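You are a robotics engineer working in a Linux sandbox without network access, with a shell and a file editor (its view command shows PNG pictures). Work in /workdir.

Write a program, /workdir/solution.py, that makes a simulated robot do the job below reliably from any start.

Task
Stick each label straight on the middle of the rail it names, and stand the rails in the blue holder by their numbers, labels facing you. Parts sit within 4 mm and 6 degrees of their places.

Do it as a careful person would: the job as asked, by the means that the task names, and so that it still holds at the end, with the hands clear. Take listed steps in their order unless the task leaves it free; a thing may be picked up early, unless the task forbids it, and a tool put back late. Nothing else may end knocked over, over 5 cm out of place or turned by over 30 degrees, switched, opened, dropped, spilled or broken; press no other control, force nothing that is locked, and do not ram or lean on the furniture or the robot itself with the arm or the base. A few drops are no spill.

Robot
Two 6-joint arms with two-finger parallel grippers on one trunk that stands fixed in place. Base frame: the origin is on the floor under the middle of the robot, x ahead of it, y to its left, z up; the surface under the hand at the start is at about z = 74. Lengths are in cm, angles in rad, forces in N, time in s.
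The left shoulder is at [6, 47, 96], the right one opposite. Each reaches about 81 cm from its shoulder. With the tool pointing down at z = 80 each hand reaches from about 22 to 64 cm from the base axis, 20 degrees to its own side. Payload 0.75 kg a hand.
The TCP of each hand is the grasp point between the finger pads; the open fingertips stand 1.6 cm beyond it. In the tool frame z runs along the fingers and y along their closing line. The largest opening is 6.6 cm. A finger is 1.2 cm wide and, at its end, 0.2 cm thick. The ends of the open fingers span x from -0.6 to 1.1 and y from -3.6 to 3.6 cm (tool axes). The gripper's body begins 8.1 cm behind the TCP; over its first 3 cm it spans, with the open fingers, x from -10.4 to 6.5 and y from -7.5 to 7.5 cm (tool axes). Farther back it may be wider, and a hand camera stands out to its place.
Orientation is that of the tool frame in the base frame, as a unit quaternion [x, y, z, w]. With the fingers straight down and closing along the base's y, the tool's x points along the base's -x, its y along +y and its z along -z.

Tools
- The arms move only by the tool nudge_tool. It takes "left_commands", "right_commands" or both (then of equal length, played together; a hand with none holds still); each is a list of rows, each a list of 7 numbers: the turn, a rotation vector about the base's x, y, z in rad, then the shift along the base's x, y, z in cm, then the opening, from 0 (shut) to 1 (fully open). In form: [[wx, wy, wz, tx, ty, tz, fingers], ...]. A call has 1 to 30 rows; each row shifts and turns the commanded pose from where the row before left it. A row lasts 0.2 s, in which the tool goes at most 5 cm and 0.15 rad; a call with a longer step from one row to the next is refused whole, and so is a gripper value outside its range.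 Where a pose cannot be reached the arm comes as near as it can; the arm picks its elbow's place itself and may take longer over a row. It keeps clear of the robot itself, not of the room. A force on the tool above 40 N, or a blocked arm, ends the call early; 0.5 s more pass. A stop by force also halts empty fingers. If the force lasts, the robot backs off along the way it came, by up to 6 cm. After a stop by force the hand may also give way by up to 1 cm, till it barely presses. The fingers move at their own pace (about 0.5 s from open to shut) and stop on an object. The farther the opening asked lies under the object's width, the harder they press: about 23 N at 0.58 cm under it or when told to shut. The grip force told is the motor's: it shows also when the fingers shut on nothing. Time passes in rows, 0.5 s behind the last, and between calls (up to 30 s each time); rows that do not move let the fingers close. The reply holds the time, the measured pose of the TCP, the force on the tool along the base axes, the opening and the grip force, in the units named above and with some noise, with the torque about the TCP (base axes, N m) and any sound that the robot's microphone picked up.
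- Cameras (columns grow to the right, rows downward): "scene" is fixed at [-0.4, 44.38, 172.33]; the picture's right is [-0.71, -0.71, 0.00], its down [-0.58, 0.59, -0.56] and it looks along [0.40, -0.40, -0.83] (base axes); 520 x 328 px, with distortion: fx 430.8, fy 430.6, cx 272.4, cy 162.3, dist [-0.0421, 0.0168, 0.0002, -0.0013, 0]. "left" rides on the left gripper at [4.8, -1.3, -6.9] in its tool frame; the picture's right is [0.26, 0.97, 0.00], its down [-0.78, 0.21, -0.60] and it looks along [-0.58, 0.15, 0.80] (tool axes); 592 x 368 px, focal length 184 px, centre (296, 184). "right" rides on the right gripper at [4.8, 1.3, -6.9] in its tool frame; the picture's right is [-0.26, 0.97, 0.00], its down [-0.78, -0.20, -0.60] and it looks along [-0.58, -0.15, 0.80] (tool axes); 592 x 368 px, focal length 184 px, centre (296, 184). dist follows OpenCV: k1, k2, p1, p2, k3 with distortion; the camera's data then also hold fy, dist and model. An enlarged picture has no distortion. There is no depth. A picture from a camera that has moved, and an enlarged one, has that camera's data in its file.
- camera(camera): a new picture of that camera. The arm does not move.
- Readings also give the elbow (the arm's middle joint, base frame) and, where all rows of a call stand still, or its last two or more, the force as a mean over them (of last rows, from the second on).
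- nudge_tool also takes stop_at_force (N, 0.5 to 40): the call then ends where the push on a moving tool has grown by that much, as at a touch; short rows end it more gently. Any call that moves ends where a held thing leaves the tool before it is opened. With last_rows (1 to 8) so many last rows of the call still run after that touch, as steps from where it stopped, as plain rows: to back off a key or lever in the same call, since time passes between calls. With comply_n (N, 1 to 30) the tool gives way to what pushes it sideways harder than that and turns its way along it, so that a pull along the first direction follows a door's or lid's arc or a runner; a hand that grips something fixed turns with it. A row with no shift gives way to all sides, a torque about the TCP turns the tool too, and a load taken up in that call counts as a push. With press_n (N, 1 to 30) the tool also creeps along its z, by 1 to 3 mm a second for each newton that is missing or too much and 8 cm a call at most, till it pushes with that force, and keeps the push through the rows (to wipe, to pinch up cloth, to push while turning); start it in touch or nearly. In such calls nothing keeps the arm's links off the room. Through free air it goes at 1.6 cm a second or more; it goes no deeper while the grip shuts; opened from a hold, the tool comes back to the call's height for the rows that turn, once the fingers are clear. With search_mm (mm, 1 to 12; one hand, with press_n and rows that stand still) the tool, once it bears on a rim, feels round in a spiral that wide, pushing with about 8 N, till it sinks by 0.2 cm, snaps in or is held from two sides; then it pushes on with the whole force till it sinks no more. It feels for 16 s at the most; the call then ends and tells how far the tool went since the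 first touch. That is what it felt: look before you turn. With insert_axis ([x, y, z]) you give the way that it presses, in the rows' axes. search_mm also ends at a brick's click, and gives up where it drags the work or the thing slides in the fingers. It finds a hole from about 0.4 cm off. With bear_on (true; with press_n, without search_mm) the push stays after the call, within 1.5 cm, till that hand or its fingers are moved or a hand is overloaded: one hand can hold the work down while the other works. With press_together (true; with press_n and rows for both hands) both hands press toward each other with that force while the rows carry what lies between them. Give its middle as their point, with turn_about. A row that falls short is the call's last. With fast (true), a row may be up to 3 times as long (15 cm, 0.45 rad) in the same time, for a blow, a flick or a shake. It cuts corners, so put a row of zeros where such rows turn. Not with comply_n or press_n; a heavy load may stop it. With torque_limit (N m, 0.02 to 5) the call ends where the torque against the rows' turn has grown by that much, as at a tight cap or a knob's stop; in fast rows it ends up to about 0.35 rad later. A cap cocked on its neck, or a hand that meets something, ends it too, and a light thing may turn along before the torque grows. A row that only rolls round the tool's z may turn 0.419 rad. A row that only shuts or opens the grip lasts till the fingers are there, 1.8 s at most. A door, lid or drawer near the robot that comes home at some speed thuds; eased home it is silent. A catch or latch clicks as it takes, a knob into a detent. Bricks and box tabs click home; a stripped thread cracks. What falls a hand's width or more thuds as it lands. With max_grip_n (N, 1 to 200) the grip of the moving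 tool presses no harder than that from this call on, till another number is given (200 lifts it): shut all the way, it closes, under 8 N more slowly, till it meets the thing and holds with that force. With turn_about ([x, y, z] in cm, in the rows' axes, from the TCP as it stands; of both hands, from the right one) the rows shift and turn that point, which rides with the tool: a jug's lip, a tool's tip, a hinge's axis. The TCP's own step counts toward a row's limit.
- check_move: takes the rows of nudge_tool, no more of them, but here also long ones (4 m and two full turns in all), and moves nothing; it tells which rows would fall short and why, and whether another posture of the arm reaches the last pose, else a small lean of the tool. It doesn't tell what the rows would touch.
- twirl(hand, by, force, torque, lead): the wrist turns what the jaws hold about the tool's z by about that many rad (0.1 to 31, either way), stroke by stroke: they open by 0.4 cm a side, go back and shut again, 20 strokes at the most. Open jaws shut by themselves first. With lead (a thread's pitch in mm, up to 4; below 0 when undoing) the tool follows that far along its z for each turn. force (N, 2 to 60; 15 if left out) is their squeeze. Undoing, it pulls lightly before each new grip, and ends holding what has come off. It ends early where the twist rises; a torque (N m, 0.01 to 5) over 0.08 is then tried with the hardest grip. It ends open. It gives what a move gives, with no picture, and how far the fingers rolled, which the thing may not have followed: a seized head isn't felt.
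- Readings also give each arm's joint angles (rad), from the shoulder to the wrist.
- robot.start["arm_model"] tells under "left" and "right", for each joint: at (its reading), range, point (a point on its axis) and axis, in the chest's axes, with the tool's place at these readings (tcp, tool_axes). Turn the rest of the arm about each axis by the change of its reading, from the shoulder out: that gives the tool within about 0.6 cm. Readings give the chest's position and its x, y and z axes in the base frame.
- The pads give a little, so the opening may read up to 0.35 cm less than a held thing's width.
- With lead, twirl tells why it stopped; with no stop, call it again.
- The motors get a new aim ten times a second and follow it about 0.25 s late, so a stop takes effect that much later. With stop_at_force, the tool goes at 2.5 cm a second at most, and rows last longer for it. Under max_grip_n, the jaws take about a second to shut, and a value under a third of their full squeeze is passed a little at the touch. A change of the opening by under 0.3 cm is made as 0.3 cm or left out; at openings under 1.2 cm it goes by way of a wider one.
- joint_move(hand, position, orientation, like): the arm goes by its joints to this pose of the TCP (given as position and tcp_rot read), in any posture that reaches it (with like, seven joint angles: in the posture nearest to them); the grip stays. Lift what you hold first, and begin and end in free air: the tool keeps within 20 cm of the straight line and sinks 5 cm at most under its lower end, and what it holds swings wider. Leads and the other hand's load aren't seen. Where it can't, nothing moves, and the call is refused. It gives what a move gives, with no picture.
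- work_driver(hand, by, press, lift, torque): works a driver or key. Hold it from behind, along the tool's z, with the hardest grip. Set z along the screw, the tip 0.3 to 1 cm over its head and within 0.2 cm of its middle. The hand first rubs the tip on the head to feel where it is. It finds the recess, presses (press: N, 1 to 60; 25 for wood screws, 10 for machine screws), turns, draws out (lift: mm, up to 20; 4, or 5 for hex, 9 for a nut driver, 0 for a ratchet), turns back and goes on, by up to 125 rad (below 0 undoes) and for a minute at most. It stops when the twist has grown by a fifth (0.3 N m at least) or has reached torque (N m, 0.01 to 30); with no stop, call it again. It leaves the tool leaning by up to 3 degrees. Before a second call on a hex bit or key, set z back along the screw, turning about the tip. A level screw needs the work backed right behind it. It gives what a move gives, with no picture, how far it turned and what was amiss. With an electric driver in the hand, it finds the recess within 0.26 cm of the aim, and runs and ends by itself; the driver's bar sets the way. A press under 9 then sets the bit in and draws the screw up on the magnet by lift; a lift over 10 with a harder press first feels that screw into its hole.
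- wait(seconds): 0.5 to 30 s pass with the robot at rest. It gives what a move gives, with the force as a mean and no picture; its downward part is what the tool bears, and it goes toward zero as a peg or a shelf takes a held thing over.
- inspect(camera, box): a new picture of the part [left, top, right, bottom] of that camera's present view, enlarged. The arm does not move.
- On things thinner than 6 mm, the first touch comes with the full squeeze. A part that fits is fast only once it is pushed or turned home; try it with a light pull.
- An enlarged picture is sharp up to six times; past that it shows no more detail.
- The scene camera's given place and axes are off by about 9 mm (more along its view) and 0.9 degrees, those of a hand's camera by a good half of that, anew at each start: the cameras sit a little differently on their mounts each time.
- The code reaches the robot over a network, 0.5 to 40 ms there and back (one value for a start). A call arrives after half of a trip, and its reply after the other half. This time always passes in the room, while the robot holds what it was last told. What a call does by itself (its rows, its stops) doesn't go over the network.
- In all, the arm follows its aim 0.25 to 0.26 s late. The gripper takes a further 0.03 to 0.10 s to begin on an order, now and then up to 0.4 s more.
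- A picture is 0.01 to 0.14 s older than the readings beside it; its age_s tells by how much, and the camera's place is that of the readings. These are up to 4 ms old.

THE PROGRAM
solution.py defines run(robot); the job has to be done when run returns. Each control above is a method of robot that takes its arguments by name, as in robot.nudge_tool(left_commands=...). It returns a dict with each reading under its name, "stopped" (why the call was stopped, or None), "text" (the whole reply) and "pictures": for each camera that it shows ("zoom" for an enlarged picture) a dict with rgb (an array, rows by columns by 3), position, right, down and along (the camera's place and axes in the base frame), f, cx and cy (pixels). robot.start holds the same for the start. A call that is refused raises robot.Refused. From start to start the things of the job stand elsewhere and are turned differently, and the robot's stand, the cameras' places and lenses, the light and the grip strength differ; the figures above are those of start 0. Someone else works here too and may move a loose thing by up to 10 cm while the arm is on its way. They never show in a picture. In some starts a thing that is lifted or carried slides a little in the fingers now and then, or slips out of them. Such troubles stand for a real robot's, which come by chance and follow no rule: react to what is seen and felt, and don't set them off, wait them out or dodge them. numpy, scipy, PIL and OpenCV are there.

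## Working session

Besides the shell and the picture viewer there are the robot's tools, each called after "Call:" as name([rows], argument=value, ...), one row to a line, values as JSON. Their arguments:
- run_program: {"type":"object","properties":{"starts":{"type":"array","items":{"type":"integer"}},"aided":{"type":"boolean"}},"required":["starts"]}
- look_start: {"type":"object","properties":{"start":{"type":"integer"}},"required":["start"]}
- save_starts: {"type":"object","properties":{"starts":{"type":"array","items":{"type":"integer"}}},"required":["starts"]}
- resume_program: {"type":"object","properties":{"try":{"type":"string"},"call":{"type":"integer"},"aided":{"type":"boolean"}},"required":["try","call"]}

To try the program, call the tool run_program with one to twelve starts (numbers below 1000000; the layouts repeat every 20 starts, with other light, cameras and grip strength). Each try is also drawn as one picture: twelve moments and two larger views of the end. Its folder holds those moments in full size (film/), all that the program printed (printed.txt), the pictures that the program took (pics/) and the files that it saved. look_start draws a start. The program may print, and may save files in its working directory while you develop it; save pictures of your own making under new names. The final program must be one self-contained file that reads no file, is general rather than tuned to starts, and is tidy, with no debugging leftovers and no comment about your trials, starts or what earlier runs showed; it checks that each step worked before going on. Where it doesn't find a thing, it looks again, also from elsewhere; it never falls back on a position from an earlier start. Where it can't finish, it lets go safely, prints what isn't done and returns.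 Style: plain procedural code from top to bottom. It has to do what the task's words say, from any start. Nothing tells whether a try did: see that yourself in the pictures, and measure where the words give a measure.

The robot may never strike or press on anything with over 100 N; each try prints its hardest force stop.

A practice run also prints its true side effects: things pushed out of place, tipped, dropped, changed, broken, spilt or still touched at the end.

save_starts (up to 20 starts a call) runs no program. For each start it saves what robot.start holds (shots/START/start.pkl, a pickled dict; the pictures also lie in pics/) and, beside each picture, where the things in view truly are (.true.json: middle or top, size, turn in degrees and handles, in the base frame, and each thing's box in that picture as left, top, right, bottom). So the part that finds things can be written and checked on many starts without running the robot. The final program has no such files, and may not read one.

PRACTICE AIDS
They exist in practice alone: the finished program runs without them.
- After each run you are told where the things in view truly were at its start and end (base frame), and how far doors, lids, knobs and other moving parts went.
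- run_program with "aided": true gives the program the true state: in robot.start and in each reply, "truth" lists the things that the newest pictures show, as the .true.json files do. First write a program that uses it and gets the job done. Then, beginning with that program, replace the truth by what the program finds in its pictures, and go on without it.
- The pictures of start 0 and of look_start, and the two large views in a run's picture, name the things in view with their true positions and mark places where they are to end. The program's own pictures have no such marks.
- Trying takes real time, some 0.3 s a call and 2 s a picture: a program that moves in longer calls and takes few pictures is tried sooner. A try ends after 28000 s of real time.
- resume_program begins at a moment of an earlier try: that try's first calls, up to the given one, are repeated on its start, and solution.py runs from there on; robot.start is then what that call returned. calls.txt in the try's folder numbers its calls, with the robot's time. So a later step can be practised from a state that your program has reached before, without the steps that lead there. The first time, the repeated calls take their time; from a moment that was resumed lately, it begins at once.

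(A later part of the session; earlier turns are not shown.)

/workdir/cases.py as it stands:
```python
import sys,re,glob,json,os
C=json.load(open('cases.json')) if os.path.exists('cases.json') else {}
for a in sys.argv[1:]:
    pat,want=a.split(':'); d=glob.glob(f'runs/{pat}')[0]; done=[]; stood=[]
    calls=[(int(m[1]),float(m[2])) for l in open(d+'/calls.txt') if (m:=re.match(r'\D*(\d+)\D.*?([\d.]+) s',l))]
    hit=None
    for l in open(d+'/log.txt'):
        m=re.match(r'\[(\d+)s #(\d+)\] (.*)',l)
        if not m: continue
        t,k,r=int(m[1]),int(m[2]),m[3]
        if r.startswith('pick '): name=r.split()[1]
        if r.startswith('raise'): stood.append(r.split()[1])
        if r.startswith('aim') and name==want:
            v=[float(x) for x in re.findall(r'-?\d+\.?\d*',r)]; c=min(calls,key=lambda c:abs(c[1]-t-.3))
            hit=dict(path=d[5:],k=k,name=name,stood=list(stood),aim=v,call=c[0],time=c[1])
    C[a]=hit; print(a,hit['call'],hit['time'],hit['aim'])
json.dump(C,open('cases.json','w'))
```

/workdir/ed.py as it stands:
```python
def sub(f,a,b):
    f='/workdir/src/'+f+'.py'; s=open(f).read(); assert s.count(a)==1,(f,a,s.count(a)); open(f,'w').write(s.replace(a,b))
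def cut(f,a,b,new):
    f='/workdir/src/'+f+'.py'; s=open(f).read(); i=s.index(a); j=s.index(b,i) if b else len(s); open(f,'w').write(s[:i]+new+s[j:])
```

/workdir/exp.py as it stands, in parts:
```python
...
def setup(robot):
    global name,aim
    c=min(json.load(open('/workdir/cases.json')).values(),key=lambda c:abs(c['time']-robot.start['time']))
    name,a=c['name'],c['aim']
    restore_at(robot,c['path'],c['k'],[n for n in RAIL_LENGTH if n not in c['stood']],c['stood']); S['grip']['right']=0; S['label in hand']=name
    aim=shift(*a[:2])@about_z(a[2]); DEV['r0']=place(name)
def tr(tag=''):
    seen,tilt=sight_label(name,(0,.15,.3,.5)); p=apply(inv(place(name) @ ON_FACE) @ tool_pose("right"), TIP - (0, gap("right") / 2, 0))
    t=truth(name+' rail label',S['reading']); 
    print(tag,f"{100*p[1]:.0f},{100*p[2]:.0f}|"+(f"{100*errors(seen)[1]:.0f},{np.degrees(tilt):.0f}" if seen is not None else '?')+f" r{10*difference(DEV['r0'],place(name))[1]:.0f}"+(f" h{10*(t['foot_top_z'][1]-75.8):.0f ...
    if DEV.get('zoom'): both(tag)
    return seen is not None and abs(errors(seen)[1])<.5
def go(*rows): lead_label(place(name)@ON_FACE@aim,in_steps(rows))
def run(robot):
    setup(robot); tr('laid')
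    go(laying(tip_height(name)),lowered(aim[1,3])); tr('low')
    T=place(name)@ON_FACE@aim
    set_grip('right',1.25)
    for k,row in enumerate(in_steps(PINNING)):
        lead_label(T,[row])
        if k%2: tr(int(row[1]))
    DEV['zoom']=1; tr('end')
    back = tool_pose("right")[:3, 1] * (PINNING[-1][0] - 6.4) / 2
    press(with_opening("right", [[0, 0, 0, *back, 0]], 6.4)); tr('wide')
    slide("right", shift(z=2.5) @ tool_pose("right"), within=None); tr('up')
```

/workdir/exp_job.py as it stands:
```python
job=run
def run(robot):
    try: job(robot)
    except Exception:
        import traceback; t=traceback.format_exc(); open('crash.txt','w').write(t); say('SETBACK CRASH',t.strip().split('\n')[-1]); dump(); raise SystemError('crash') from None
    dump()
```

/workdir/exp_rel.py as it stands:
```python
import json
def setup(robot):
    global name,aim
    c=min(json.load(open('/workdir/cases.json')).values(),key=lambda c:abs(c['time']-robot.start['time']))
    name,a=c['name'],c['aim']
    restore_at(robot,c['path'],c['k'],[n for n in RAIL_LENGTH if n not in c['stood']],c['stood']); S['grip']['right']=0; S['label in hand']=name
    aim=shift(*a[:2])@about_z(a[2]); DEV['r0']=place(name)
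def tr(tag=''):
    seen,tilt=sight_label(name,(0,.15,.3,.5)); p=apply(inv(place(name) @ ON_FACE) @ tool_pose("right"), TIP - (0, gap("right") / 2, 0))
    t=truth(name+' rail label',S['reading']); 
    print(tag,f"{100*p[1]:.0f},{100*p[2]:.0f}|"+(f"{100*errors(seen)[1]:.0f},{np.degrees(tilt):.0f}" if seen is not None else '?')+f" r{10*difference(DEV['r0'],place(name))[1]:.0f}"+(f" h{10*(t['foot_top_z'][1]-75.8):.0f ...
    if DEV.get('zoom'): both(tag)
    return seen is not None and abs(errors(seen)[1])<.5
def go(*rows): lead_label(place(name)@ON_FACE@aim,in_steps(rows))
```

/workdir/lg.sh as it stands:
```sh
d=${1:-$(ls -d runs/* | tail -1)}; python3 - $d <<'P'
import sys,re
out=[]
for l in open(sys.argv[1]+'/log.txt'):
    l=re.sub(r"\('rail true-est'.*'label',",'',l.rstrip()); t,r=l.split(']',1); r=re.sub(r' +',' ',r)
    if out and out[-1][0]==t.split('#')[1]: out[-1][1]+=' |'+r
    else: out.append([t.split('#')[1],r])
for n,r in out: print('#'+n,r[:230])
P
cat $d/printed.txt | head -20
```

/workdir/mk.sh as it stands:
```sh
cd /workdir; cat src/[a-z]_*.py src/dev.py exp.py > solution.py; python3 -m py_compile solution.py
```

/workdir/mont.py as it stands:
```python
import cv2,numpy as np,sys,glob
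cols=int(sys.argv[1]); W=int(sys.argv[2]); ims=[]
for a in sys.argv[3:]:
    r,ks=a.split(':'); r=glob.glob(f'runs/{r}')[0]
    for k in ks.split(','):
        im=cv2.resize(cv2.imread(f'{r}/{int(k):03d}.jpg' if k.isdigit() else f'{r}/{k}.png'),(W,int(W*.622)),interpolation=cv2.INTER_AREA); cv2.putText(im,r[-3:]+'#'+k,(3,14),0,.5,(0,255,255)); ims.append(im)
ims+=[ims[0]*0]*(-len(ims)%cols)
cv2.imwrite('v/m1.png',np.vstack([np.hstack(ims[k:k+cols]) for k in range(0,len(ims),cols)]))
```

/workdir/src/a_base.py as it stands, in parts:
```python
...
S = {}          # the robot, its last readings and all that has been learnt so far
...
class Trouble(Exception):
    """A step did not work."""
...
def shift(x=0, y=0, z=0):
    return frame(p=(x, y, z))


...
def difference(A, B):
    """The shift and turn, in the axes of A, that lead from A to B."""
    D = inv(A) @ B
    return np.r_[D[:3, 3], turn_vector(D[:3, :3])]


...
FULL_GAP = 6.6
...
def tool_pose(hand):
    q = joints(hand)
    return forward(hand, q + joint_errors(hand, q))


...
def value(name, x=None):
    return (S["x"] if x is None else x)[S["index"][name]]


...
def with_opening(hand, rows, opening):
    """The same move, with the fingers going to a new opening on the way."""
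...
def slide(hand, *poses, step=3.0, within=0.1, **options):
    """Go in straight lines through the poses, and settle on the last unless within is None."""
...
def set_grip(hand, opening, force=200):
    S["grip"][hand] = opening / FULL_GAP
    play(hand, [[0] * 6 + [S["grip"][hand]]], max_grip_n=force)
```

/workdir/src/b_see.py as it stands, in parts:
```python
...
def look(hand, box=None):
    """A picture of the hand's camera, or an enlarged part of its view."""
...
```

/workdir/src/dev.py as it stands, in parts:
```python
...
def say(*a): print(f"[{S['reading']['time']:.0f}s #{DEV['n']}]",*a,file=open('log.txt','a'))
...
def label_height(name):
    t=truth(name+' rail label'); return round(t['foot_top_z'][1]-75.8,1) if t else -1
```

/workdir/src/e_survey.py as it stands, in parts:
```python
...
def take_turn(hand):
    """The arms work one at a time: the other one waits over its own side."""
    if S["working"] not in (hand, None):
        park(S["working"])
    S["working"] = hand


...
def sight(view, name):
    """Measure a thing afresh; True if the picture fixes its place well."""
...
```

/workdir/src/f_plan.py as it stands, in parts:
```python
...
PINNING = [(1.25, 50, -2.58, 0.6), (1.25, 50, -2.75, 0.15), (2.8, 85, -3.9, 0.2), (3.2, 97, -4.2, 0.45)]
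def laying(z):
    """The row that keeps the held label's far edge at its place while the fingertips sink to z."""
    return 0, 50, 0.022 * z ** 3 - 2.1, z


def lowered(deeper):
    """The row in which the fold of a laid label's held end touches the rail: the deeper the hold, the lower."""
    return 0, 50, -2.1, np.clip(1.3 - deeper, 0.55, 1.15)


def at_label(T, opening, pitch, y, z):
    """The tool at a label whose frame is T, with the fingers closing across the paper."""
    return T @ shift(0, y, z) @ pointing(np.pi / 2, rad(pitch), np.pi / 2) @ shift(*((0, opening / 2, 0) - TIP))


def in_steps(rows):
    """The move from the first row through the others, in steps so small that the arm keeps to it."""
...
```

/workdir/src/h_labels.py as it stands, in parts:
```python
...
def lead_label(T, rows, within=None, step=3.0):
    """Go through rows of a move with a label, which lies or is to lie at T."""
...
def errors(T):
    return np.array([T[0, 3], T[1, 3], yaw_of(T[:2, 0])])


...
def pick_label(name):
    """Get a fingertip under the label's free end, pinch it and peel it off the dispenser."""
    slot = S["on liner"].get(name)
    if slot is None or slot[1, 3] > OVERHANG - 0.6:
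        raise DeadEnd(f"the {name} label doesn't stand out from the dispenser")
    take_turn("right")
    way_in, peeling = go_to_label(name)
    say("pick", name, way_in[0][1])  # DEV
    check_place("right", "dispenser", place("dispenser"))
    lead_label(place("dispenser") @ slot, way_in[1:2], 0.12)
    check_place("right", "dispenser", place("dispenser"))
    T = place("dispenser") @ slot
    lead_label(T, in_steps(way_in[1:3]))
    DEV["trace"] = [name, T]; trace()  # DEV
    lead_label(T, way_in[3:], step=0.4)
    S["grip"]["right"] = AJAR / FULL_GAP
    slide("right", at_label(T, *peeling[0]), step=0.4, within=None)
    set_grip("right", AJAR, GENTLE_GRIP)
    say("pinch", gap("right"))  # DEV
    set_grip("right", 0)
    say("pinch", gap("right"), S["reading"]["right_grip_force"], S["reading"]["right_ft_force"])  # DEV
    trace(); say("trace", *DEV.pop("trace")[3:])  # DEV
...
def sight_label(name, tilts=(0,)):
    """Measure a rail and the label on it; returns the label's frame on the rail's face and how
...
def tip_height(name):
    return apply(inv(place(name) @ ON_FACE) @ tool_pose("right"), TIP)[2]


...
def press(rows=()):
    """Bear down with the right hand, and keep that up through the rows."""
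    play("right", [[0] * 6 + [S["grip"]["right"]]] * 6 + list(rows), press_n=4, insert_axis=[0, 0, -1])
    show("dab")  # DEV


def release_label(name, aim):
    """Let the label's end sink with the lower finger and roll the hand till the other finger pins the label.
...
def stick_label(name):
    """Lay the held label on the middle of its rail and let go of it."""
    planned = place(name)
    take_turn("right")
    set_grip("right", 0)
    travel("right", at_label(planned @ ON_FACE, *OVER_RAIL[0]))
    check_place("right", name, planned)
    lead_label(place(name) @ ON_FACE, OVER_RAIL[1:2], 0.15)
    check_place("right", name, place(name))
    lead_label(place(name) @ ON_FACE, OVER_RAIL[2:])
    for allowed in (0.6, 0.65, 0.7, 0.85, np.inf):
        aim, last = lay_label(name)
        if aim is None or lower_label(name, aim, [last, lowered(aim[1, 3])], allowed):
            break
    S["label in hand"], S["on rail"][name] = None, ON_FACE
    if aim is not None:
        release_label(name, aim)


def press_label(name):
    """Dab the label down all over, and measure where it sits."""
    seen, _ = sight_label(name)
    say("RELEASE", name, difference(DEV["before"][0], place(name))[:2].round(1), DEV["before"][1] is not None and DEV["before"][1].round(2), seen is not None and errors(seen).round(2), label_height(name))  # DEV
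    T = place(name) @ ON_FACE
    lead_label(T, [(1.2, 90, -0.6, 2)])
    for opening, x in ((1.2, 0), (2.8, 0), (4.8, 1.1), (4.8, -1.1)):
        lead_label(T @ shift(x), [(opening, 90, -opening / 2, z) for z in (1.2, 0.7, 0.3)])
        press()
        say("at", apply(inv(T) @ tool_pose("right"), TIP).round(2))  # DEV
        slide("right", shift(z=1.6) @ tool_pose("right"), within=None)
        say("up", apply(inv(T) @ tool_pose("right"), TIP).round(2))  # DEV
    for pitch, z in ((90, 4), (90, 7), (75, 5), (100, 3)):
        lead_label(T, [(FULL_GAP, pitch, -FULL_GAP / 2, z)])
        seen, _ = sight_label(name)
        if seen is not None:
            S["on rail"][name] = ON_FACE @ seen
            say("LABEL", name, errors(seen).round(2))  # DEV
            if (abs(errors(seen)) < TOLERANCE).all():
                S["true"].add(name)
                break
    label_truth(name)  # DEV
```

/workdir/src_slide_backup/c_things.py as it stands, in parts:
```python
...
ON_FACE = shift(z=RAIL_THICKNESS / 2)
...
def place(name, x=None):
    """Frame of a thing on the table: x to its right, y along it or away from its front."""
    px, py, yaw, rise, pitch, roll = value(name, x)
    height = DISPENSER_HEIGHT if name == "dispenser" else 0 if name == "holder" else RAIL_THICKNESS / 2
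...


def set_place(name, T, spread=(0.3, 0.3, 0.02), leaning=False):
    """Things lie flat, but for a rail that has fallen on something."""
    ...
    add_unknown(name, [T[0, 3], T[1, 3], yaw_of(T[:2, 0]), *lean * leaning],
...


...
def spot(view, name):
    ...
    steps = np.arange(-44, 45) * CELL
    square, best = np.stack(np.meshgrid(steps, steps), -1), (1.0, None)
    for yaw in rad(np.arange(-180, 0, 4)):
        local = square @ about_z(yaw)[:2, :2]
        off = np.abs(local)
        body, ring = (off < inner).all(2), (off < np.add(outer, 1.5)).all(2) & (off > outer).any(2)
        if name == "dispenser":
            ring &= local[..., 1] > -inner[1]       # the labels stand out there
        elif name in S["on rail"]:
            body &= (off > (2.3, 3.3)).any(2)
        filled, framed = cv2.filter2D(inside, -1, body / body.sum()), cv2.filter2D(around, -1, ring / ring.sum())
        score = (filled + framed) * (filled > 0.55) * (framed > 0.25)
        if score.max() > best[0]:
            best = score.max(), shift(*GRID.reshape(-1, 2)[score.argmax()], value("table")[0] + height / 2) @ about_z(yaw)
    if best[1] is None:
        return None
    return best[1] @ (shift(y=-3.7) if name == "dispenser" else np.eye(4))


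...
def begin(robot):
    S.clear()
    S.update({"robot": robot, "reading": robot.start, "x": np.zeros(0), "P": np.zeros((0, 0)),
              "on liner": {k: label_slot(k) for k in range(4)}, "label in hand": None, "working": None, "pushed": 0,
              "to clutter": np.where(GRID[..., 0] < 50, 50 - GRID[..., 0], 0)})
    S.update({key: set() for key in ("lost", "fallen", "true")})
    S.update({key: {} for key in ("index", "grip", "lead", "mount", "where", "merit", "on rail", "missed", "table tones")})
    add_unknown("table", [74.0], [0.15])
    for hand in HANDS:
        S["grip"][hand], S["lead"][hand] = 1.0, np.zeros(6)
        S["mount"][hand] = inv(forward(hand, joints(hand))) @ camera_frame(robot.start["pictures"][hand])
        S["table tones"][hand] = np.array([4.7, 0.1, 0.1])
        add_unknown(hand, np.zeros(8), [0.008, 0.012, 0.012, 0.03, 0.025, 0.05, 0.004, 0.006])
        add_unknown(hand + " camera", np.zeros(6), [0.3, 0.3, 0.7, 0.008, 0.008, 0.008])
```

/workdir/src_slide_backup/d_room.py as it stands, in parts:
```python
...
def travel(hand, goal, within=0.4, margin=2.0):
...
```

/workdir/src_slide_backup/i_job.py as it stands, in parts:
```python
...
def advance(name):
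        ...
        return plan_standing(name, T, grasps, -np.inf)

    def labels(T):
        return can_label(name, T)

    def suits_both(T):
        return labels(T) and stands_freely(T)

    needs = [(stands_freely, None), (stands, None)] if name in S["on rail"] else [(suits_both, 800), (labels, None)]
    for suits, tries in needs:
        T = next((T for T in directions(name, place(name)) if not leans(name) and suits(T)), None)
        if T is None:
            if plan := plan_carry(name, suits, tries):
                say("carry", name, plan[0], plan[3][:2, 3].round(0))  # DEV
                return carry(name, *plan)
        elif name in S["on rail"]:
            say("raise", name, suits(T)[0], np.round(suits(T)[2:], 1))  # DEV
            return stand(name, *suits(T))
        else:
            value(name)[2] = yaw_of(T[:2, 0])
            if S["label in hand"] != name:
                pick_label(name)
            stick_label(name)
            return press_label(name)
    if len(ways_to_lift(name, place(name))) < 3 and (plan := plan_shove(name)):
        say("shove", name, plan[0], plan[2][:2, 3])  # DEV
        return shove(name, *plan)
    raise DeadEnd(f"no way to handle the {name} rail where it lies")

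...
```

```bash
cd /workdir && cat > e2.py <<'EOF'
from ed import *
sub('h_labels','''    press(with_opening("right", [[0, 0, 0, *back, 0]], 6.4))
    slide("right", shift(z=2.5) @ tool_pose("right"), within=None)
''','''    press(with_opening("right", [[0, 0, 0, *back, 0]], 6.4))
''')
sub('h_labels','''    if aim is not None:
        release_label(name, aim)
''','''    if aim is not None:
        release_label(name, aim)
    slide("right", shift(z=3) @ tool_pose("right"), within=None)
    set_place(name, place(name) @ shift(y=0.5), (1, 1, 0.05))
''')
cut('h_labels','''    seen, _ = sight_label(name)
    say("RELEASE"''','    T = place(name) @ ON_FACE\n    lead_label(T, [(1.2','''    take_turn("right")
    set_grip("right", FULL_GAP)
    travel("right", at_label(place(name) @ ON_FACE, FULL_GAP, 90, -FULL_GAP / 2, 5), 1.0)
    if not sight(look("right"), name):
        S["lost"].add(name)
        raise Trouble(f"the {name} rail is not where it was")
    seen, _ = sight_label(name)  # DEV
    say("RELEASE", name, difference(DEV["before"][0], place(name))[:2].round(1), DEV["before"][1] is not None and DEV["before"][1].round(2), seen is not None and errors(seen).round(2), label_height(name))  # DEV
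''')
sub('h_labels','''    for pitch, z in ((90, 4), (90, 7), (75, 5), (100, 3)):
        lead_label(T, [(FULL_GAP, pitch, -FULL_GAP / 2, z)])
''','''    S["pressed"].add(name)
    for pitch, z in ((90, 4), (75, 5), (60, 4)):
        lead_label(T, [(FULL_GAP, pitch, -FULL_GAP / 2, z)])
''')
sub('c_things','("lost", "fallen", "true")','("lost", "fallen", "pressed", "true")')
sub('i_job','''    needs = [(stands_freely, None), (stands, None)] if name in S["on rail"] else [(suits_both, 800), (labels, None)]
''','''    if name in S["pressed"]:
        needs = [(stands_freely, None), (stands, None)]
    else:
        needs = [(labels, None)] if name in S["on rail"] else [(suits_both, 800), (labels, None)]
''')
sub('i_job','''        elif name in S["on rail"]:
            say(''','''        elif name in S["pressed"]:
            say(''')
sub('i_job','''        else:
            value(name)[2]''','''        elif name in S["on rail"]:
            return press_label(name)
        else:
            value(name)[2]''')
EOF
python3 e2.py; cp exp_job.py exp.py; bash mk.sh; sed -n '/^def travel/,$p' src/d_room.py
```

```text
def travel(hand, goal, within=0.4, margin=2.0):
    path = route(hand, goal, margin)
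    if path is None:
        raise Trouble(f"the {hand} arm finds no free way")
    if not follow(hand, path, 2.6 if held_by(hand) else 4.5):
        raise Trouble(f"the {hand} arm was stopped on its way")
    settle(hand, path[-1], within)
```

Call:
run_program(starts=[120,126,127,131,140,145,192,198], aided=true)

```text
start 120: the program ran to its end; ended at 1134 s after 942 calls; force stops 0; side effects: none; picture: runs/126_start120/film.png
truly, at the start (base frame, cm): walnut rail middle [40.4, 14.3, 74.9], turned -93.0 degrees; walnut rail label middle [30.7, -40.0, 81.6], turned -115.0 degrees; white rail middle [49.1, 38.4, 74.9], turned -83.0 degrees; white rail label middle [35.8, -29.1, 81.6], turned -115.0 degrees; oak rail middle [37.3, 25.0, 74.9], turned -81.0 degrees; oak rail label middle [28.2, -45.4, 81.6], turned -115.0 degrees; grey rail middle [33.8, -11.0, 74.9], turned -5.0 degrees; grey rail label middle [33.3, -34.6, 81.6], turned -115.0 degrees; labelling leaflet middle [67.5, -6.6, 87.3], turned -85.0 degrees; part label dispenser middle [35.8, -39.0, 77.7], turned -115.0 degrees; ribbon box middle [75.0, 34.0, 76.5], turned -100.0 degrees
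truly, at the end (base frame, cm): walnut rail middle [41.9, 2.9, 86.8], turned 90.0 degrees; walnut rail label middle [41.0, 3.0, 86.8], turned -90.0 degrees; white rail middle [42.0, -4.3, 85.3], turned 90.0 degrees; white rail label middle [41.1, -4.3, 85.2], turned -90.0 degrees; oak rail middle [42.0, -11.5, 83.8], turned 90.0 degrees; oak rail label middle [41.1, -11.5, 83.6], turned -90.0 degrees; grey rail middle [42.0, -18.7, 82.3], turned 90.0 degrees; grey rail label middle [41.1, -18.8, 82.3], turned -90.0 degrees; part label dispenser middle [35.8, -39.0, 77.7], turned -115.0 degrees

start 126: the program ran to its end; ended at 962 s after 837 calls; force stops 0; side effects: none; picture: runs/126_start126/film.png
truly, at the start (base frame, cm): walnut rail middle [36.2, 4.8, 74.9], turned -90.0 degrees; walnut rail label middle [29.6, -52.8, 81.6], turned -85.0 degrees; white rail middle [36.4, 28.5, 74.9], turned -61.0 degrees; white rail label middle [28.5, -40.8, 81.6], turned -85.0 degrees; oak rail middle [37.9, 14.4, 74.9], turned -82.0 degrees; oak rail label middle [30.2, -58.8, 81.6], turned -85.0 degrees; grey rail middle [29.2, -8.7, 74.9], turned -91.0 degrees; grey rail label middle [29.1, -46.8, 81.6], turned -85.0 degrees; labelling leaflet middle [64.7, -21.1, 87.3], turned -89.0 degrees; ribbon box middle [75.0, 24.0, 76.5], turned -100.0 degrees
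truly, at the end (base frame, cm): walnut rail middle [42.0, -7.2, 86.8], turned -90.0 degrees; walnut rail label middle [41.0, -7.1, 86.6], turned -90.0 degrees; white rail middle [42.1, -14.5, 85.3], turned -90.0 degrees; white rail label middle [41.2, -14.5, 85.3], turned -90.0 degrees; oak rail middle [42.0, -21.7, 83.8], turned 90.0 degrees; oak rail label middle [41.0, -21.5, 84.0], turned -90.0 degrees; grey rail middle [42.0, -28.9, 82.3], turned -90.0 degrees; grey rail label middle [41.1, -28.9, 82.4], turned -90.0 degrees; part label dispenser middle [33.5, -49.4, 77.7], turned -85.0 degrees

start 127: the program ran to its end; ended at 904 s after 804 calls; force stops 0; side effects: none; picture: runs/126_start127/film.png
truly, at the start (base frame, cm): walnut rail middle [42.7, -1.4, 74.9], turned -82.0 degrees; walnut rail label middle [47.3, -62.8, 81.6], turned -87.0 degrees; white rail middle [39.6, 23.9, 74.9], turned 5.0 degrees; white rail label middle [46.7, -50.8, 81.6], turned -87.0 degrees; oak rail middle [43.0, 7.5, 74.9], turned -90.0 degrees; oak rail label middle [47.6, -68.8, 81.6], turned -87.0 degrees; grey rail middle [32.5, -22.0, 74.9], turned 27.0 degrees; grey rail label middle [47.0, -56.8, 81.6], turned -87.0 degrees; labelling leaflet middle [76.0, -23.7, 87.3], turned -75.0 degrees
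truly, at the end (base frame, cm): walnut rail middle [51.9, -12.3, 86.8], turned -90.0 degrees; walnut rail label middle [51.0, -12.2, 86.8], turned -90.0 degrees; white rail middle [51.9, -19.4, 85.3], turned 90.0 degrees; white rail label middle [51.0, -19.5, 85.4], turned -90.0 degrees; oak rail middle [52.0, -26.6, 83.8], turned -90.0 degrees; oak rail label middle [51.1, -26.7, 83.7], turned -90.0 degrees; grey rail middle [52.0, -33.7, 82.3], turned 90.0 degrees; grey rail label middle [51.0, -33.5, 83.4], turned -90.0 degrees; part label dispenser middle [51.3, -59.6, 77.7], turned -87.0 degrees
Not done: the label was not seen true on the middle of the grey rail.

start 131: the program ran to its end; ended at 1028 s after 982 calls; force stops 0; side effects: none; picture: runs/126_start131/film.png
truly, at the start (base frame, cm): walnut rail middle [32.2, -9.0, 74.9], turned -81.0 degrees; walnut rail label middle [31.0, -59.3, 81.6], turned -56.0 degrees; white rail middle [43.7, 18.5, 74.9], turned -44.0 degrees; white rail label middle [24.3, -49.3, 81.6], turned -56.0 degrees; oak rail middle [34.2, 1.4, 74.9], turned -100.0 degrees; oak rail label middle [34.3, -64.3, 81.6], turned -56.0 degrees; grey rail middle [27.2, -31.7, 74.9], turned -27.0 degrees; grey rail label middle [27.7, -54.3, 81.6], turned -56.0 degrees; labelling leaflet middle [69.2, -27.3, 87.3], turned -87.0 degrees; part label dispenser middle [32.8, -54.5, 77.7], turned -56.0 degrees
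truly, at the end (base frame, cm): walnut rail middle [42.0, -17.1, 86.8], turned -90.0 degrees; walnut rail label middle [41.1, -17.1, 86.8], turned -90.0 degrees; white rail middle [42.0, -24.5, 85.3], turned -90.0 degrees; white rail label middle [41.1, -24.5, 85.3], turned -90.0 degrees; oak rail middle [41.9, -31.7, 83.8], turned -90.0 degrees; oak rail label middle [41.0, -31.6, 83.8], turned -90.0 degrees; grey rail middle [42.0, -38.8, 82.3], turned -90.0 degrees; grey rail label middle [41.1, -38.9, 82.2], turned -90.0 degrees; part label dispenser middle [36.4, -52.2, 77.7], turned -67.0 degrees

start 140: the program ran to its end; ended at 1025 s after 884 calls; force stops 0; side effects: none; picture: runs/126_start140/film.png
truly, at the start (base frame, cm): walnut rail middle [40.4, 14.3, 74.9], turned -93.0 degrees; walnut rail label middle [30.7, -40.0, 81.6], turned -115.0 degrees; white rail middle [49.1, 38.4, 74.9], turned -83.0 degrees; white rail label middle [35.8, -29.1, 81.6], turned -115.0 degrees; oak rail middle [37.3, 25.0, 74.9], turned -81.0 degrees; oak rail label middle [28.2, -45.4, 81.6], turned -115.0 degrees; grey rail middle [33.8, -11.0, 74.9], turned -5.0 degrees; grey rail label middle [33.3, -34.6, 81.6], turned -115.0 degrees; part label dispenser middle [35.8, -39.0, 77.7], turned -115.0 degrees; labelling leaflet middle [67.5, -6.6, 87.3], turned -85.0 degrees
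truly, at the end (base frame, cm): walnut rail middle [41.9, 2.9, 86.8], turned 90.0 degrees; walnut rail label middle [41.0, 2.9, 86.7], turned -90.0 degrees; white rail middle [42.0, -4.3, 85.3], turned 90.0 degrees; white rail label middle [41.1, -4.2, 85.1], turned -90.0 degrees; oak rail middle [42.0, -11.7, 83.8], turned 90.0 degrees; oak rail label middle [41.0, -11.8, 83.7], turned -90.0 degrees; grey rail middle [42.0, -18.8, 82.3], turned 90.0 degrees; grey rail label middle [41.1, -18.8, 82.4], turned -90.0 degrees; part label dispenser middle [35.8, -39.0, 77.7], turned -115.0 degrees

start 145: the program ran to its end; ended at 974 s after 851 calls; force stops 0; side effects: none; picture: runs/126_start145/film.png
truly, at the start (base frame, cm): walnut rail middle [29.4, 9.4, 74.9], turned -88.0 degrees; walnut rail label middle [29.9, -47.3, 81.6], turned -83.0 degrees; white rail middle [42.6, 31.5, 74.9], turned -116.0 degrees; white rail label middle [28.5, -35.3, 81.6], turned -83.0 degrees; oak rail middle [23.7, 17.0, 74.9], turned -91.0 degrees; oak rail label middle [30.6, -53.2, 81.6], turned -83.0 degrees; grey rail middle [26.9, -15.7, 74.9], turned -60.0 degrees; grey rail label middle [29.2, -41.3, 81.6], turned -83.0 degrees; labelling leaflet middle [65.6, -10.5, 87.3], turned -80.0 degrees; part label dispenser middle [33.6, -43.8, 77.7], turned -83.0 degrees
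truly, at the end (base frame, cm): walnut rail middle [42.0, -2.1, 86.8], turned -90.0 degrees; walnut rail label middle [41.1, -2.1, 86.8], turned -90.0 degrees; white rail middle [42.1, -9.5, 85.3], turned -90.0 degrees; white rail label middle [41.1, -9.5, 85.5], turned -90.0 degrees; oak rail middle [42.0, -16.7, 83.8], turned 90.0 degrees; oak rail label middle [41.1, -16.6, 83.7], turned -90.0 degrees; grey rail middle [41.9, -23.9, 82.3], turned -90.0 degrees; grey rail label middle [41.0, -23.8, 82.4], turned -90.0 degrees; part label dispenser middle [33.6, -43.8, 77.7], turned -84.0 degrees

start 192: the program ran to its end; ended at 910 s after 823 calls; force stops 0; side effects: none; picture: runs/126_start192/film.png
truly, at the start (base frame, cm): walnut rail middle [32.8, 8.7, 74.9], turned -90.0 degrees; walnut rail label middle [45.3, -49.6, 81.6], turned -104.0 degrees; white rail middle [32.9, 30.7, 74.9], turned -104.0 degrees; white rail label middle [48.3, -38.0, 81.6], turned -104.0 degrees; oak rail middle [40.4, 16.8, 74.9], turned -93.0 degrees; oak rail label middle [43.8, -55.4, 81.6], turned -104.0 degrees; grey rail middle [26.6, -9.0, 74.9], turned 176.0 degrees; grey rail label middle [46.8, -43.8, 81.6], turned -104.0 degrees; labelling leaflet middle [70.6, -9.1, 87.3], turned -107.0 degrees; ribbon box middle [80.0, 29.0, 76.5], turned -100.0 degrees
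truly, at the end (base frame, cm): walnut rail middle [47.1, -2.3, 86.8], turned 90.0 degrees; walnut rail label middle [46.2, -2.1, 86.8], turned -90.0 degrees; white rail middle [47.0, -9.4, 85.3], turned 90.0 degrees; white rail label middle [46.1, -9.3, 85.4], turned -90.0 degrees; oak rail middle [47.0, -16.7, 83.8], turned -90.0 degrees; oak rail label middle [46.1, -16.6, 83.6], turned -90.0 degrees; grey rail middle [47.0, -23.8, 82.3], turned -90.0 degrees; grey rail label middle [46.1, -23.8, 82.4], turned -90.0 degrees; part label dispenser middle [50.1, -47.7, 77.7], turned -104.0 degrees

start 198: the program ran to its end; ended at 857 s after 742 calls; force stops 0; side effects: none; picture: runs/126_start198/film.png
truly, at the start (base frame, cm): walnut rail middle [36.2, -4.8, 74.9], turned 113.0 degrees; walnut rail label middle [43.7, -56.1, 81.6], turned -97.0 degrees; white rail middle [47.0, 19.1, 74.9], turned -73.0 degrees; white rail label middle [45.2, -44.2, 81.6], turned -97.0 degrees; oak rail middle [37.7, 7.7, 74.9], turned -89.0 degrees; oak rail label middle [43.0, -62.0, 81.6], turned -97.0 degrees; grey rail middle [31.3, -24.4, 74.9], turned 103.0 degrees; grey rail label middle [44.5, -50.1, 81.6], turned -97.0 degrees; labelling leaflet middle [71.3, -15.7, 87.3], turned -99.0 degrees; part label dispenser middle [48.2, -53.6, 77.7], turned -97.0 degrees
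truly, at the end (base frame, cm): walnut rail middle [47.0, -12.3, 86.8], turned 90.0 degrees; walnut rail label middle [46.1, -12.3, 86.2], turned -90.0 degrees; white rail middle [47.1, -19.5, 85.3], turned -90.0 degrees; white rail label middle [46.1, -19.5, 85.3], turned -90.0 degrees; oak rail middle [32.2, -45.2, 74.9], turned 151.0 degrees; oak rail label middle [46.1, -62.5, 81.5], turned -98.0 degrees; grey rail middle [31.9, -23.9, 74.9], turned 0.0 degrees; grey rail label middle [44.0, -49.6, 76.9], turned -97.0 degrees; part label dispenser middle [48.2, -53.6, 77.7], turned -97.0 degrees
Not done: the grey rail has no label.
Not done: the grey rail is not in the holder.
Not done: the oak rail has no label.
Not done: the oak rail is not in the holder.
Not done: the label was not seen true on the middle of the walnut rail.
```

```bash
cd /workdir; python3 sm7.py 126_; cat lg2.sh; bash lg2.sh 126_start127 30 38 150; bash lg2.sh 126_start198 28 40 260 | grep -v "check\|reading\|truth"
```

```text
126_120 ND0 cR |#28gr75 a3 r4 4>-2 =6,-3,1 * cL |#57oa75 a4 r5 -14>-23 =-1,-24,0 cR * cL |#92wh55 peel a0 r6 5>-12 =2,-13,-2 cL * cL <left tool> #133 <left arm was stopped on its way> cL |#141wa75 a2 r0 3>-1 =-3,0,1 cR *
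126_126 ND0 cR |#28gr75 a2 r-10 12>5 =0,6,0 * cL |#56oa65 a4 r2 14>16 =-18,16,0 * cL cR |#96wh70 a1 r-2 5>-4 =1,-4,-0 * cL |#130wa70 a2 r8 -11>-18 =-7,-19,0 *
126_127 ND1 cR |#28gr65 loose a9 r-7 6>110 =-16,109,-0 =-20,108,-1 =-19,109,-1 * cL cR |#65oa65 a1 r6 2>-7 =7,-8,1 * cL |#94wh70 a2 r9 1>0 =-1,0,1 * cR |#125wa65 a2 r-8 -6>-5 =-5,-5,-1 *
126_131 ND0 cR <left tool> #27 <grey rail is not in fingers> cR <left tool> #30 <right arm was stopped with grey rail> cR |#36gr65 peel a3 r10 -0>-7 =3,-7,-0 * cR |#71oa65 a5 r13 -2>-7 =-10,-7,2 * cL pushed pushed |#113wh75 a4 r14 2>3 =-5,1,-1 cL * cR |#156wa65 a3 r-2 0>-8 =3,-8,-0 *
126_140 ND0 cR |#28gr75 a3 r6 15>5 =9,5,0 * cL |#57oa75 a2 r7 7>-4 =8,-5,-1 cR * cL |#93wh55 a3 r14 -5>-14 =-7,-15,-0 cL * cL |#130wa75 peel a1 r9 -6>-14 =10,-15,1 cR *
126_145 ND0 cR |#28gr70 a3 r-4 11>10 =-10,11,-0 * cL |#59oa65 a2 r0 -6>-9 =-9,-9,-0 * cL |#94wh70 a3 r2 18>12 =5,12,1 cL * cL |#129wa70 loose a8 r15 2>-5 =2,-6,1 cR *
126_192 ND0 cR |#28gr65 a3 r13 9>7 =4,6,0 * cL |#58oa70 a4 r5 -14>-20 =-10,-21,1 * cL |#87wh65 a4 r8 16>7 =-6,7,-1 * cL |#117wa70 peel a2 peelback a2 r12 2>-3 =-9,-5,-1 *
126_198 ND5 cR #26 <grey is not where it was> cR |#31gr70 loose a5 #45 <grey label is not in fingers> cR |#51oa65 #54 <oak label stayed on dispenser> #54 <oak label doesn't stand out from dispens> #54 <no way to handle white rail where it lie> cR |#59wa70 a7 r22 0>-65 =7,-67,1 =5,-67,1 =3,-68,1 cL * #98 <grey label doesn't stand out from dispen> #98 <oak label doesn't stand out from dispens> cL |#103wh65 a4 r6 0>-2 =9,-2,-3 cL * #144 <grey label doesn't stand out from dispen> #144 <oak label doesn't stand out from dispens> #144 <grey label doesn't stand out from dispen> #144 <oak label doesn't stand out from dispens>
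bash lg.sh runs/$1 | awk -F'[# ]' -v a=$2 -v b=$3 '/^#/ && ($2>=a && $2<=b)' | sed 's/| dab [-0-9. ]*//g; s/match //' | cut -c1-${4:-150}
#30  check dispenser [ 0.05 -0.1 -0. ] True | pinch 0.44 | pinch 0.03 32.8 [4.5, -2.2, -0.6] | trace 9,-79|0,0,0 36,-4|0,5,0 60,41|1,10,0 76,74|2,13,0
#31  depth 1.23 [0.21 0.36] | grey [1.42 0.4 ] [2.4 0. ] 0.38 | match grey [ 1.46 -1.29] [2.7 0. ] 0.32 | match grey [-0.9 2.07] [12.8 0. ] 0.31
#32  check grey [-0.04 -0.04 0. ] True
#33  check grey [ 0.03 0.03 -0. ] True
#34  grey [-0.77 0.2 ] [ 0.3 37.2] 0.59 | tip [-0.02 -0.67 3.3 ] [-0.1, 0.3, 3.1])
#35  grey [-0.07 -0.68] [-0.8 38.4] 0.93 | tip [ 0.07 -1.11 2.98] [-0.1, 0.1, 3.0])
#36  grey [-0.04 0.16] [ 0.1 25.5] 0.96 | tip [ 0.12 -0.62 2.41] [0.0, 0.7, 2.7])
#37  grey [0.12 0.14] [-0. 15.6] 0.98 | tip [ 0.29 -0.9 1.89] [0.1, 0.6, 2.4])
#38  grey [-0.11 -0.03] [ 0.1 11.1] 0.98 | tip [ 0.05 -1.17 1.68] [-0.1, 0.4, 2.3])
#29  slip [-0.01 -0.24 0.03 -0.01 -0. 0. ]
#30  slip [ 0.01 -0.3 0.06 0. -0. 0. ]
#34  depth -9.83 [ 0.63 -4.65] | grey [-1.12 -1.39] [0.4 0. ] 0.01 | match grey [-0.82 0.14] [-14.4 0. ] 0.02 | match grey [-0.31 2.07] [14.9 0. ] 0.29
#37  grey [-0.05 0.87] [ 4. 42.4] 0.27 | tip [ 0.04 -0.68 3.26] [-12.49, 25.51, 2.0])
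#38  grey [-0.22 1.04] [-0.6 48.6] 0.3 | tip [-0.02 -0.96 3.04] [-12.47, 25.52, 2.0])
#39  grey [-0.45 -0.17] [-10.8 49.6] 0.31 | tip [-0.13 -1.18 2.83] [-12.49, 25.51, 2.0])
#40  grey [-0.15 0.34] [-12. 47.1] 0.28 | tip [-0.01 -1.21 2.65] [-12.48, 25.52, 2.0])
```

```bash
cd /workdir && python3 cases.py 126*127:grey 126*198:walnut; bash lg2.sh 126_start127 39 44 150; bash lg2.sh 126_start198 65 73 150;  cat exp_rel.py - > exp.py <<'EOF'
def run(robot):
    setup(robot); DEV['zoom']=1; tr('laid')
    go(laying(tip_height(name)),lowered(aim[1,3])); tr('low')
    T=place(name)@ON_FACE@aim
    set_grip('right',1.25); tr('open')
    for k,row in enumerate(in_steps(PINNING)):
        lead_label(T,[row])
        if k%2: tr(int(row[1]))
    back = tool_pose("right")[:3, 1] * (PINNING[-1][0] - 6.4) / 2
    press(with_opening("right", [[0, 0, 0, *back, 0]], 6.4)); tr('wide')
    slide("right", shift(z=2.5) @ tool_pose("right"), within=None); tr('up')
EOF
bash mk.sh
```

```text
126*127:grey 144 209.0 [0.13, 0.86, 0.01]
126*198:walnut 333 439.3 [0.17, 0.66, 0.01]
#39  grey [-0.07 0.08] [-0.2 4.2] 0.98 | tip [ 0.14 -1.19 1.19] [0.0, 0.4, 2.1]) | aim [0.13 0.86 0.01]
#40  grey [-0.07 0.06] [0. 3.4] 0.97 | tip [ 0.13 -1.36 0.58] [0.0, 0.4, 1.8]) [ 35.82 -21.19 77.9 ] [-4.8, -6.1, 5.9] gap 6.43 1.0
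#42  grey [-0.16 1.1 ] [-0.4 0. ] 0.94 | tip [ 0.01 -2.28 5.01] [-0.1, 1.1, 0.9]) | RELEASE grey [-0.1 -0.7] [-0.07 0.06 0. ] [-0.18 1.1 -0.01] 0.1 [ 
#43  grey [-0.15 1.09] [-0.3 0. ] 0.93 | tip [-0.3 -3.76 4.17] [-0.21, 1.1, 0.9]) | LABEL grey [-0.16 1.09 -0. ]
#44  grey [-0.17 1.08] [-0.5 0. ] 0.98 | tip [ 0.14 -3.19 4.95] [-0.2, 1.1, 0.9]) | LABEL grey [-0.2 1.08 -0.01]
#65  walnut [-0.12 -0.1 ] [-1.1 43.3] 0.93 | tip [ 0.03 -0.53 3.28] [-0.1, 0.2, 3.0])
#66  walnut [0.12 0.07] [-0.2 34.5] 0.94 | tip [ 0.34 -0.65 2.93] [0.2, 0.2, 2.8])
#67  walnut [ 0.21 -0.41] [ 0.5 28. ] 0.96 | tip [ 0.39 -1.39 2.64] [0.3, 0.01, 2.7])
#68  walnut [-0.07 0.5 ] [-0.1 17.6] 0.99 | tip [ 0.09 -0.7 2.07] [-0.01, 0.4, 2.4])
#69  walnut [-0.01 0.09] [ 0.1 12.2] 0.99 | tip [ 0.18 -1.18 1.8 ] [0.1, -0.1, 2.3])
#70  walnut [0.01 0.14] [0.1 4.9] 0.98 | tip [ 0.2 -1.24 1.44] [0.1, -0.1, 2.1])
#71  walnut [0.17 0.08] [-0.5 5.7] 0.99 | tip [ 0.38 -1.28 1.48] [0.3, -0.1, 2.1]) | aim [0.17 0.66 0.01]
#72  walnut [-0.03 -0. ] [-0.2 2.9] 0.98 | tip [ 0.16 -1.48 0.67] [0.0, -0.3, 1.7]) [32.81 -3.6 78.01] [4.6, 9.4, 6.4] gap 6.39 1.5
```

Call:
resume_program(try="126_start127", call=144, aided=true)

```text
start 127: the program ran to its end; ended at 240 s after 58 calls; force stops 0; side effects: none; picture: runs/127_start127/film.png
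truly, at the start (base frame, cm): walnut rail middle [42.7, -1.4, 74.9], turned -82.0 degrees; walnut rail label middle [47.3, -62.8, 81.6], turned -87.0 degrees; white rail middle [39.6, 23.9, 74.9], turned 5.0 degrees; white rail label middle [46.7, -50.8, 81.6], turned -87.0 degrees; oak rail middle [43.0, 7.5, 74.9], turned -90.0 degrees; oak rail label middle [47.6, -68.8, 81.6], turned -87.0 degrees; grey rail middle [32.5, -22.0, 74.9], turned 27.0 degrees; grey rail label middle [47.0, -56.8, 81.6], turned -87.0 degrees; labelling leaflet middle [76.0, -23.7, 87.3], turned -75.0 degrees
truly, at the end (base frame, cm): walnut rail middle [42.7, -1.4, 74.9], turned -82.0 degrees; walnut rail label middle [47.3, -62.8, 81.5], turned -87.0 degrees; white rail middle [39.6, 23.9, 74.9], turned 5.0 degrees; white rail label middle [46.6, -50.8, 81.5], turned -87.0 degrees; oak rail middle [43.0, 7.5, 74.9], turned -90.0 degrees; oak rail label middle [47.6, -68.8, 81.5], turned -87.0 degrees; grey rail middle [37.1, -23.9, 74.9], turned 0.0 degrees; grey rail label middle [37.1, -24.1, 75.8], turned -179.0 degrees; labelling leaflet middle [76.0, -23.7, 87.3], turned -75.0 degrees; part label dispenser middle [51.3, -59.6, 77.7], turned -87.0 degrees
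laid -119,119|5,3 r-2 h24 t19 f0;low -113,55|22,0 r-3 h17 t4 f0;open -141,11|21,0 r-5 h12 t0 f1;50 -139,31|20,0 r-6 h14 t4 f3;61 -182,7|24,0 r-7 h13 t14 f-3;73 -225,32|23,0 r-8 h13 t14 f-3;85 -253,32|20,0 r-7 h12 t12 f-3;97 -290,51|20,0 r-6 h1 t0 f-4;wide -683,105|23,0 r4 h1 t0 f3;up -685,264|20,0 r4 h1 t0 f-6;
```

Call:
resume_program(try="126_start198", call=333, aided=true)

```text
start 198: the program ran to its end; ended at 471 s after 58 calls; force stops 0; side effects: none; picture: runs/128_start198/film.png
truly, at the start (base frame, cm): walnut rail middle [36.2, -4.8, 74.9], turned 113.0 degrees; walnut rail label middle [43.7, -56.1, 81.6], turned -97.0 degrees; white rail middle [47.0, 19.1, 74.9], turned -73.0 degrees; white rail label middle [45.2, -44.2, 81.6], turned -97.0 degrees; oak rail middle [37.7, 7.7, 74.9], turned -89.0 degrees; oak rail label middle [43.0, -62.0, 81.6], turned -97.0 degrees; grey rail middle [31.3, -24.4, 74.9], turned 103.0 degrees; grey rail label middle [44.5, -50.1, 81.6], turned -97.0 degrees; labelling leaflet middle [71.3, -15.7, 87.3], turned -99.0 degrees; part label dispenser middle [48.2, -53.6, 77.7], turned -97.0 degrees
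truly, at the end (base frame, cm): walnut rail middle [31.6, 1.1, 74.9], turned -178.0 degrees; walnut rail label middle [31.7, 0.8, 75.8], turned 2.0 degrees; white rail middle [47.0, 19.1, 74.9], turned -73.0 degrees; white rail label middle [45.2, -44.2, 81.5], turned -97.0 degrees; oak rail middle [32.2, -45.2, 74.9], turned 151.0 degrees; oak rail label middle [46.1, -62.5, 81.5], turned -98.0 degrees; grey rail middle [31.9, -23.9, 74.9], turned 0.0 degrees; grey rail label middle [44.0, -49.6, 76.9], turned -97.0 degrees; labelling leaflet middle [71.3, -15.7, 87.3], turned -99.0 degrees
laid -120,148|11,6 r-1 h23 t19 f-0;low -150,60|-3,3 r-0 h16 t0 f4;open -198,16|-1,3 r0 h12 t3 f2;50 -203,11|-3,3 r-2 h11 t6 f-1;61 -255,8|-34,1 r0 h10 t0 f-4;73 -321,21|-26,2 r2 h4 t3 f2;85 -356,31|-28,2 r3 h2 t1 f2;97 -401,51|-27,0 r4 h1 t0 f2;wide -638,89|147,0 r4 h1 t0 f6;up -872,269|-23,0 r20 h1 t0 f-4;
```

```bash
cd /workdir && cat > sm8.py <<'EOF'
import sys,re,glob
n=0; ds=[]
for pat in sys.argv[2:]:
  for d in sorted(glob.glob(f'runs/{pat}*')):
    try: L=open(d+'/log.txt').read().split('\n')
    except: continue
    tr=None
    for l in L:
        if not l.startswith('['): continue
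        t,r=l.split(']',1); r=r.strip(); k=t.split('#')[1]
        if r.startswith('pick '): p=r[5:]
        if r.startswith('trace'): tr=r[6:]
        if r.startswith('depth') and tr:
            D=float(r.split()[1]); n+=1; ds.append(D)
            if eval(sys.argv[1]): print(d[5:8],d[14:],'#'+k,p,'D',D,tr)
print(n,'picks')
EOF
python3 sm8.py 'D>1.1 or D<0.3' 105_ 11 120_ 126_; python3 sm8.py 'n%9==0' 120_ 126_
```

```text
105 193 #31 grey 65 D 1.41 24,-84|0,0,0 43,11|0,8,0 58,43|1,11,0 72,54|2,13,0 170,111|7,22,11
105 193 #130 walnut 65 D 1.11 27,-83|0,0,0 34,5|0,6,0 50,33|1,9,0 80,60|2,13,0 162,105|6,18,1
105 194 #83 oak 65 D 1.19 18,-104|0,0,0 46,3|1,8,0 60,40|1,12,0 93,66|3,15,0 164,110|8,19,3
105 194 #158 walnut 65 D 1.11 11,-93|0,0,0 30,22|0,8,0 31,29|0,8,0 80,69|2,14,0 163,108|6,18,2
105 196 #32 grey 75 D 1.39 30,-82|0,0,0 37,0|0,6,0 54,33|1,9,0 95,97|3,15,0 198,123|6,26,23
105 196 #134 walnut 75 D 1.59 -4,-84|0,0,0 16,-4|0,5,0 44,39|1,11,0 105,97|4,16,0 214,129|8,29,27
114 198 #61 oak 65 D -6.0 8,-99|0,0,0 27,-0|0,4,0 48,31|0,8,0 65,60|1,11,0 149,92|18,1,1
114 202 #123 walnut 65 D 1.2 22,-97|0,0,0 41,2|1,7,0 51,23|2,10,0 75,55|3,13,0 183,119|6,26,23
114 207 #132 walnut 65 D 1.26 13,-83|0,0,0 35,2|1,6,0 57,42|2,11,0 73,62|2,13,0 182,123|6,25,22
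120 126 #35 grey 75 D 1.4 15,-78|0,0,0 46,19|1,10,0 51,40|2,12,0 83,85|3,15,0 182,131|7,28,26
120 131 #164 walnut 65 D 0.25 29,-89|0,0,0 37,22|1,7,0 41,39|1,9,0 90,73|3,14,0 213,116|13,17,0
120 140 #31 grey 75 D 1.12 -1,-67|0,0,0 15,14|0,4,0 47,43|1,11,0 100,99|3,16,0 200,115|9,24,12
120 145 #31 grey 75 D 1.26 12,-82|0,0,0 28,12|0,5,0 34,41|1,8,0 89,87|3,15,0 194,123|7,26,22
120 145 #103 white 70 D 1.32 -2,-97|0,0,0 20,5|0,4,0 50,40|1,10,0 93,92|3,15,0 173,106|5,25,19
120 192 #60 oak 70 D -6.08 -12,-96|0,0,0 16,-8|1,3,0 44,42|2,10,0 70,62|3,13,0 188,122|22,0,0
126 120 #95 white 55 D 0.24 25,-58|0,0,0 46,4|0,5,0 62,37|1,9,0 80,40|3,9,9 164,103|8,16,0
126 127 #31 grey 65 D 1.23 9,-79|0,0,0 36,-4|0,5,0 60,41|1,10,0 76,74|2,13,0 202,134|6,26,24
126 145 #132 walnut 70 D 1.34 -1,-90|0,0,0 28,6|0,5,0 44,28|1,9,0 67,79|2,17,18 191,129|6,27,25
126 198 #34 grey 70 D -9.83 14,-88|0,-18,74 31,-3|0,-18,74 58,45|0,-18,74 81,74|0,-18,74 182,112|0,-18,74
126 198 #54 oak 65 D -6.95 19,-101|0,0,0 44,-2|0,5,0 54,32|1,10,10 79,61|3,12,12 169,127|31,0,0
128 picks
120 127 #26 grey 65 D 0.65 11,-93|0,0,0 31,-4|0,3,0 38,22|0,7,0 69,54|1,11,0 165,107|6,19,1
120 140 #63 oak 75 D 0.69 -6,-83|0,0,0 11,12|0,5,0 32,32|1,10,0 78,102|4,15,0 181,116|9,19,1
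120 192 #69 walnut 70 D 0.86 6,-93|0,0,0 18,11|1,8,0 39,34|2,12,0 84,72|4,15,0 160,107|9,20,3
126 120 #144 walnut 75 D 0.66 -2,-85|0,0,0 30,-3|1,6,0 31,26|1,8,0 87,79|4,15,0 170,120|8,19,1
126 131 #39 grey 65 D 0.65 17,-94|0,0,0 31,15|0,6,0 60,45|1,11,0 85,78|3,14,0 160,99|6,18,0
126 145 #62 oak 65 D 0.65 18,-101|0,0,0 53,11|0,8,0 72,59|2,12,0 85,63|2,14,0 154,111|6,18,2
126 198 #62 walnut 70 D 0.62 5,-78|0,0,0 31,19|0,7,0 52,37|1,11,0 92,76|3,14,0 168,118|6,19,1
64 picks
```

```bash
cd /workdir && cat exp_pick.py; grep -A3 "pick grey" runs/126_start198/log.txt | cut -c1-200; grep -B1 "pick " runs/126_start19*/log.txt | grep short | cut -c1-200; python3 mont.py 3 520 126*198:32,33,34,53,54,m2
```

```text
def dispose(T,pitch):
    lead_label(T,[(0,pitch,0,7),(0,pitch,-0.5,4.5),(0,pitch,-1.9,2.5),(0,max(pitch,70),-2,1.3),PINNING[1]]); set_grip('right',1.25); lead_label(T,PINNING[-2:])
    S['label in hand']=None
    press(with_opening("right", [[0, 0, 0, *(tool_pose("right")[:3, 1] * -1.6), 0]], 6.4))
    slide("right", shift(z=5) @ tool_pose("right"), within=None)
def test(robot):
    begin(robot); survey(); study_labels()
    for k,name in enumerate(RAIL_LENGTH):
        for rep in range(3):
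            x=S['on liner'][name][0,3]
            try: pick_label(name)
            except Trouble as e: say('SETBACK',e); recover(); continue
            if k<3:
                try: dispose(place('dispenser')@shift(x,4.5),np.degrees(np.arcsin(-tool_pose('right')[2,2])))
                except Trouble as e: say('SETBACK dispose',e); return
            break
def run(robot):
    try: test(robot)
    except Exception:
        import traceback; t=traceback.format_exc(); open('crash.txt','w').write(t); say('SETBACK CRASH',t.strip().split('\n')[-1])
    dump()
[191s #31] pick grey 70
[191s #32] check dispenser [ 0.07 -0.1  -0.  ] True
[194s #33] check dispenser [ 0.01 -0.07 -0.  ] True
[201s #33] pinch 1.13
runs/126_start192/log.txt-[161s #28] short {65: 0}
runs/126_start192/log.txt-[352s #58] short {70: 0}
runs/126_start192/log.txt-[535s #87] short {65: 0}
runs/126_start192/log.txt-[730s #117] short {70: 0}
runs/126_start198/log.txt-[189s #31] short {70: 0}
runs/126_start198/log.txt-[294s #51] short {65: 0}
runs/126_start198/log.txt-[396s #59] short {70: 0}
runs/126_start198/log.txt-[647s #103] short {65: 0}
```

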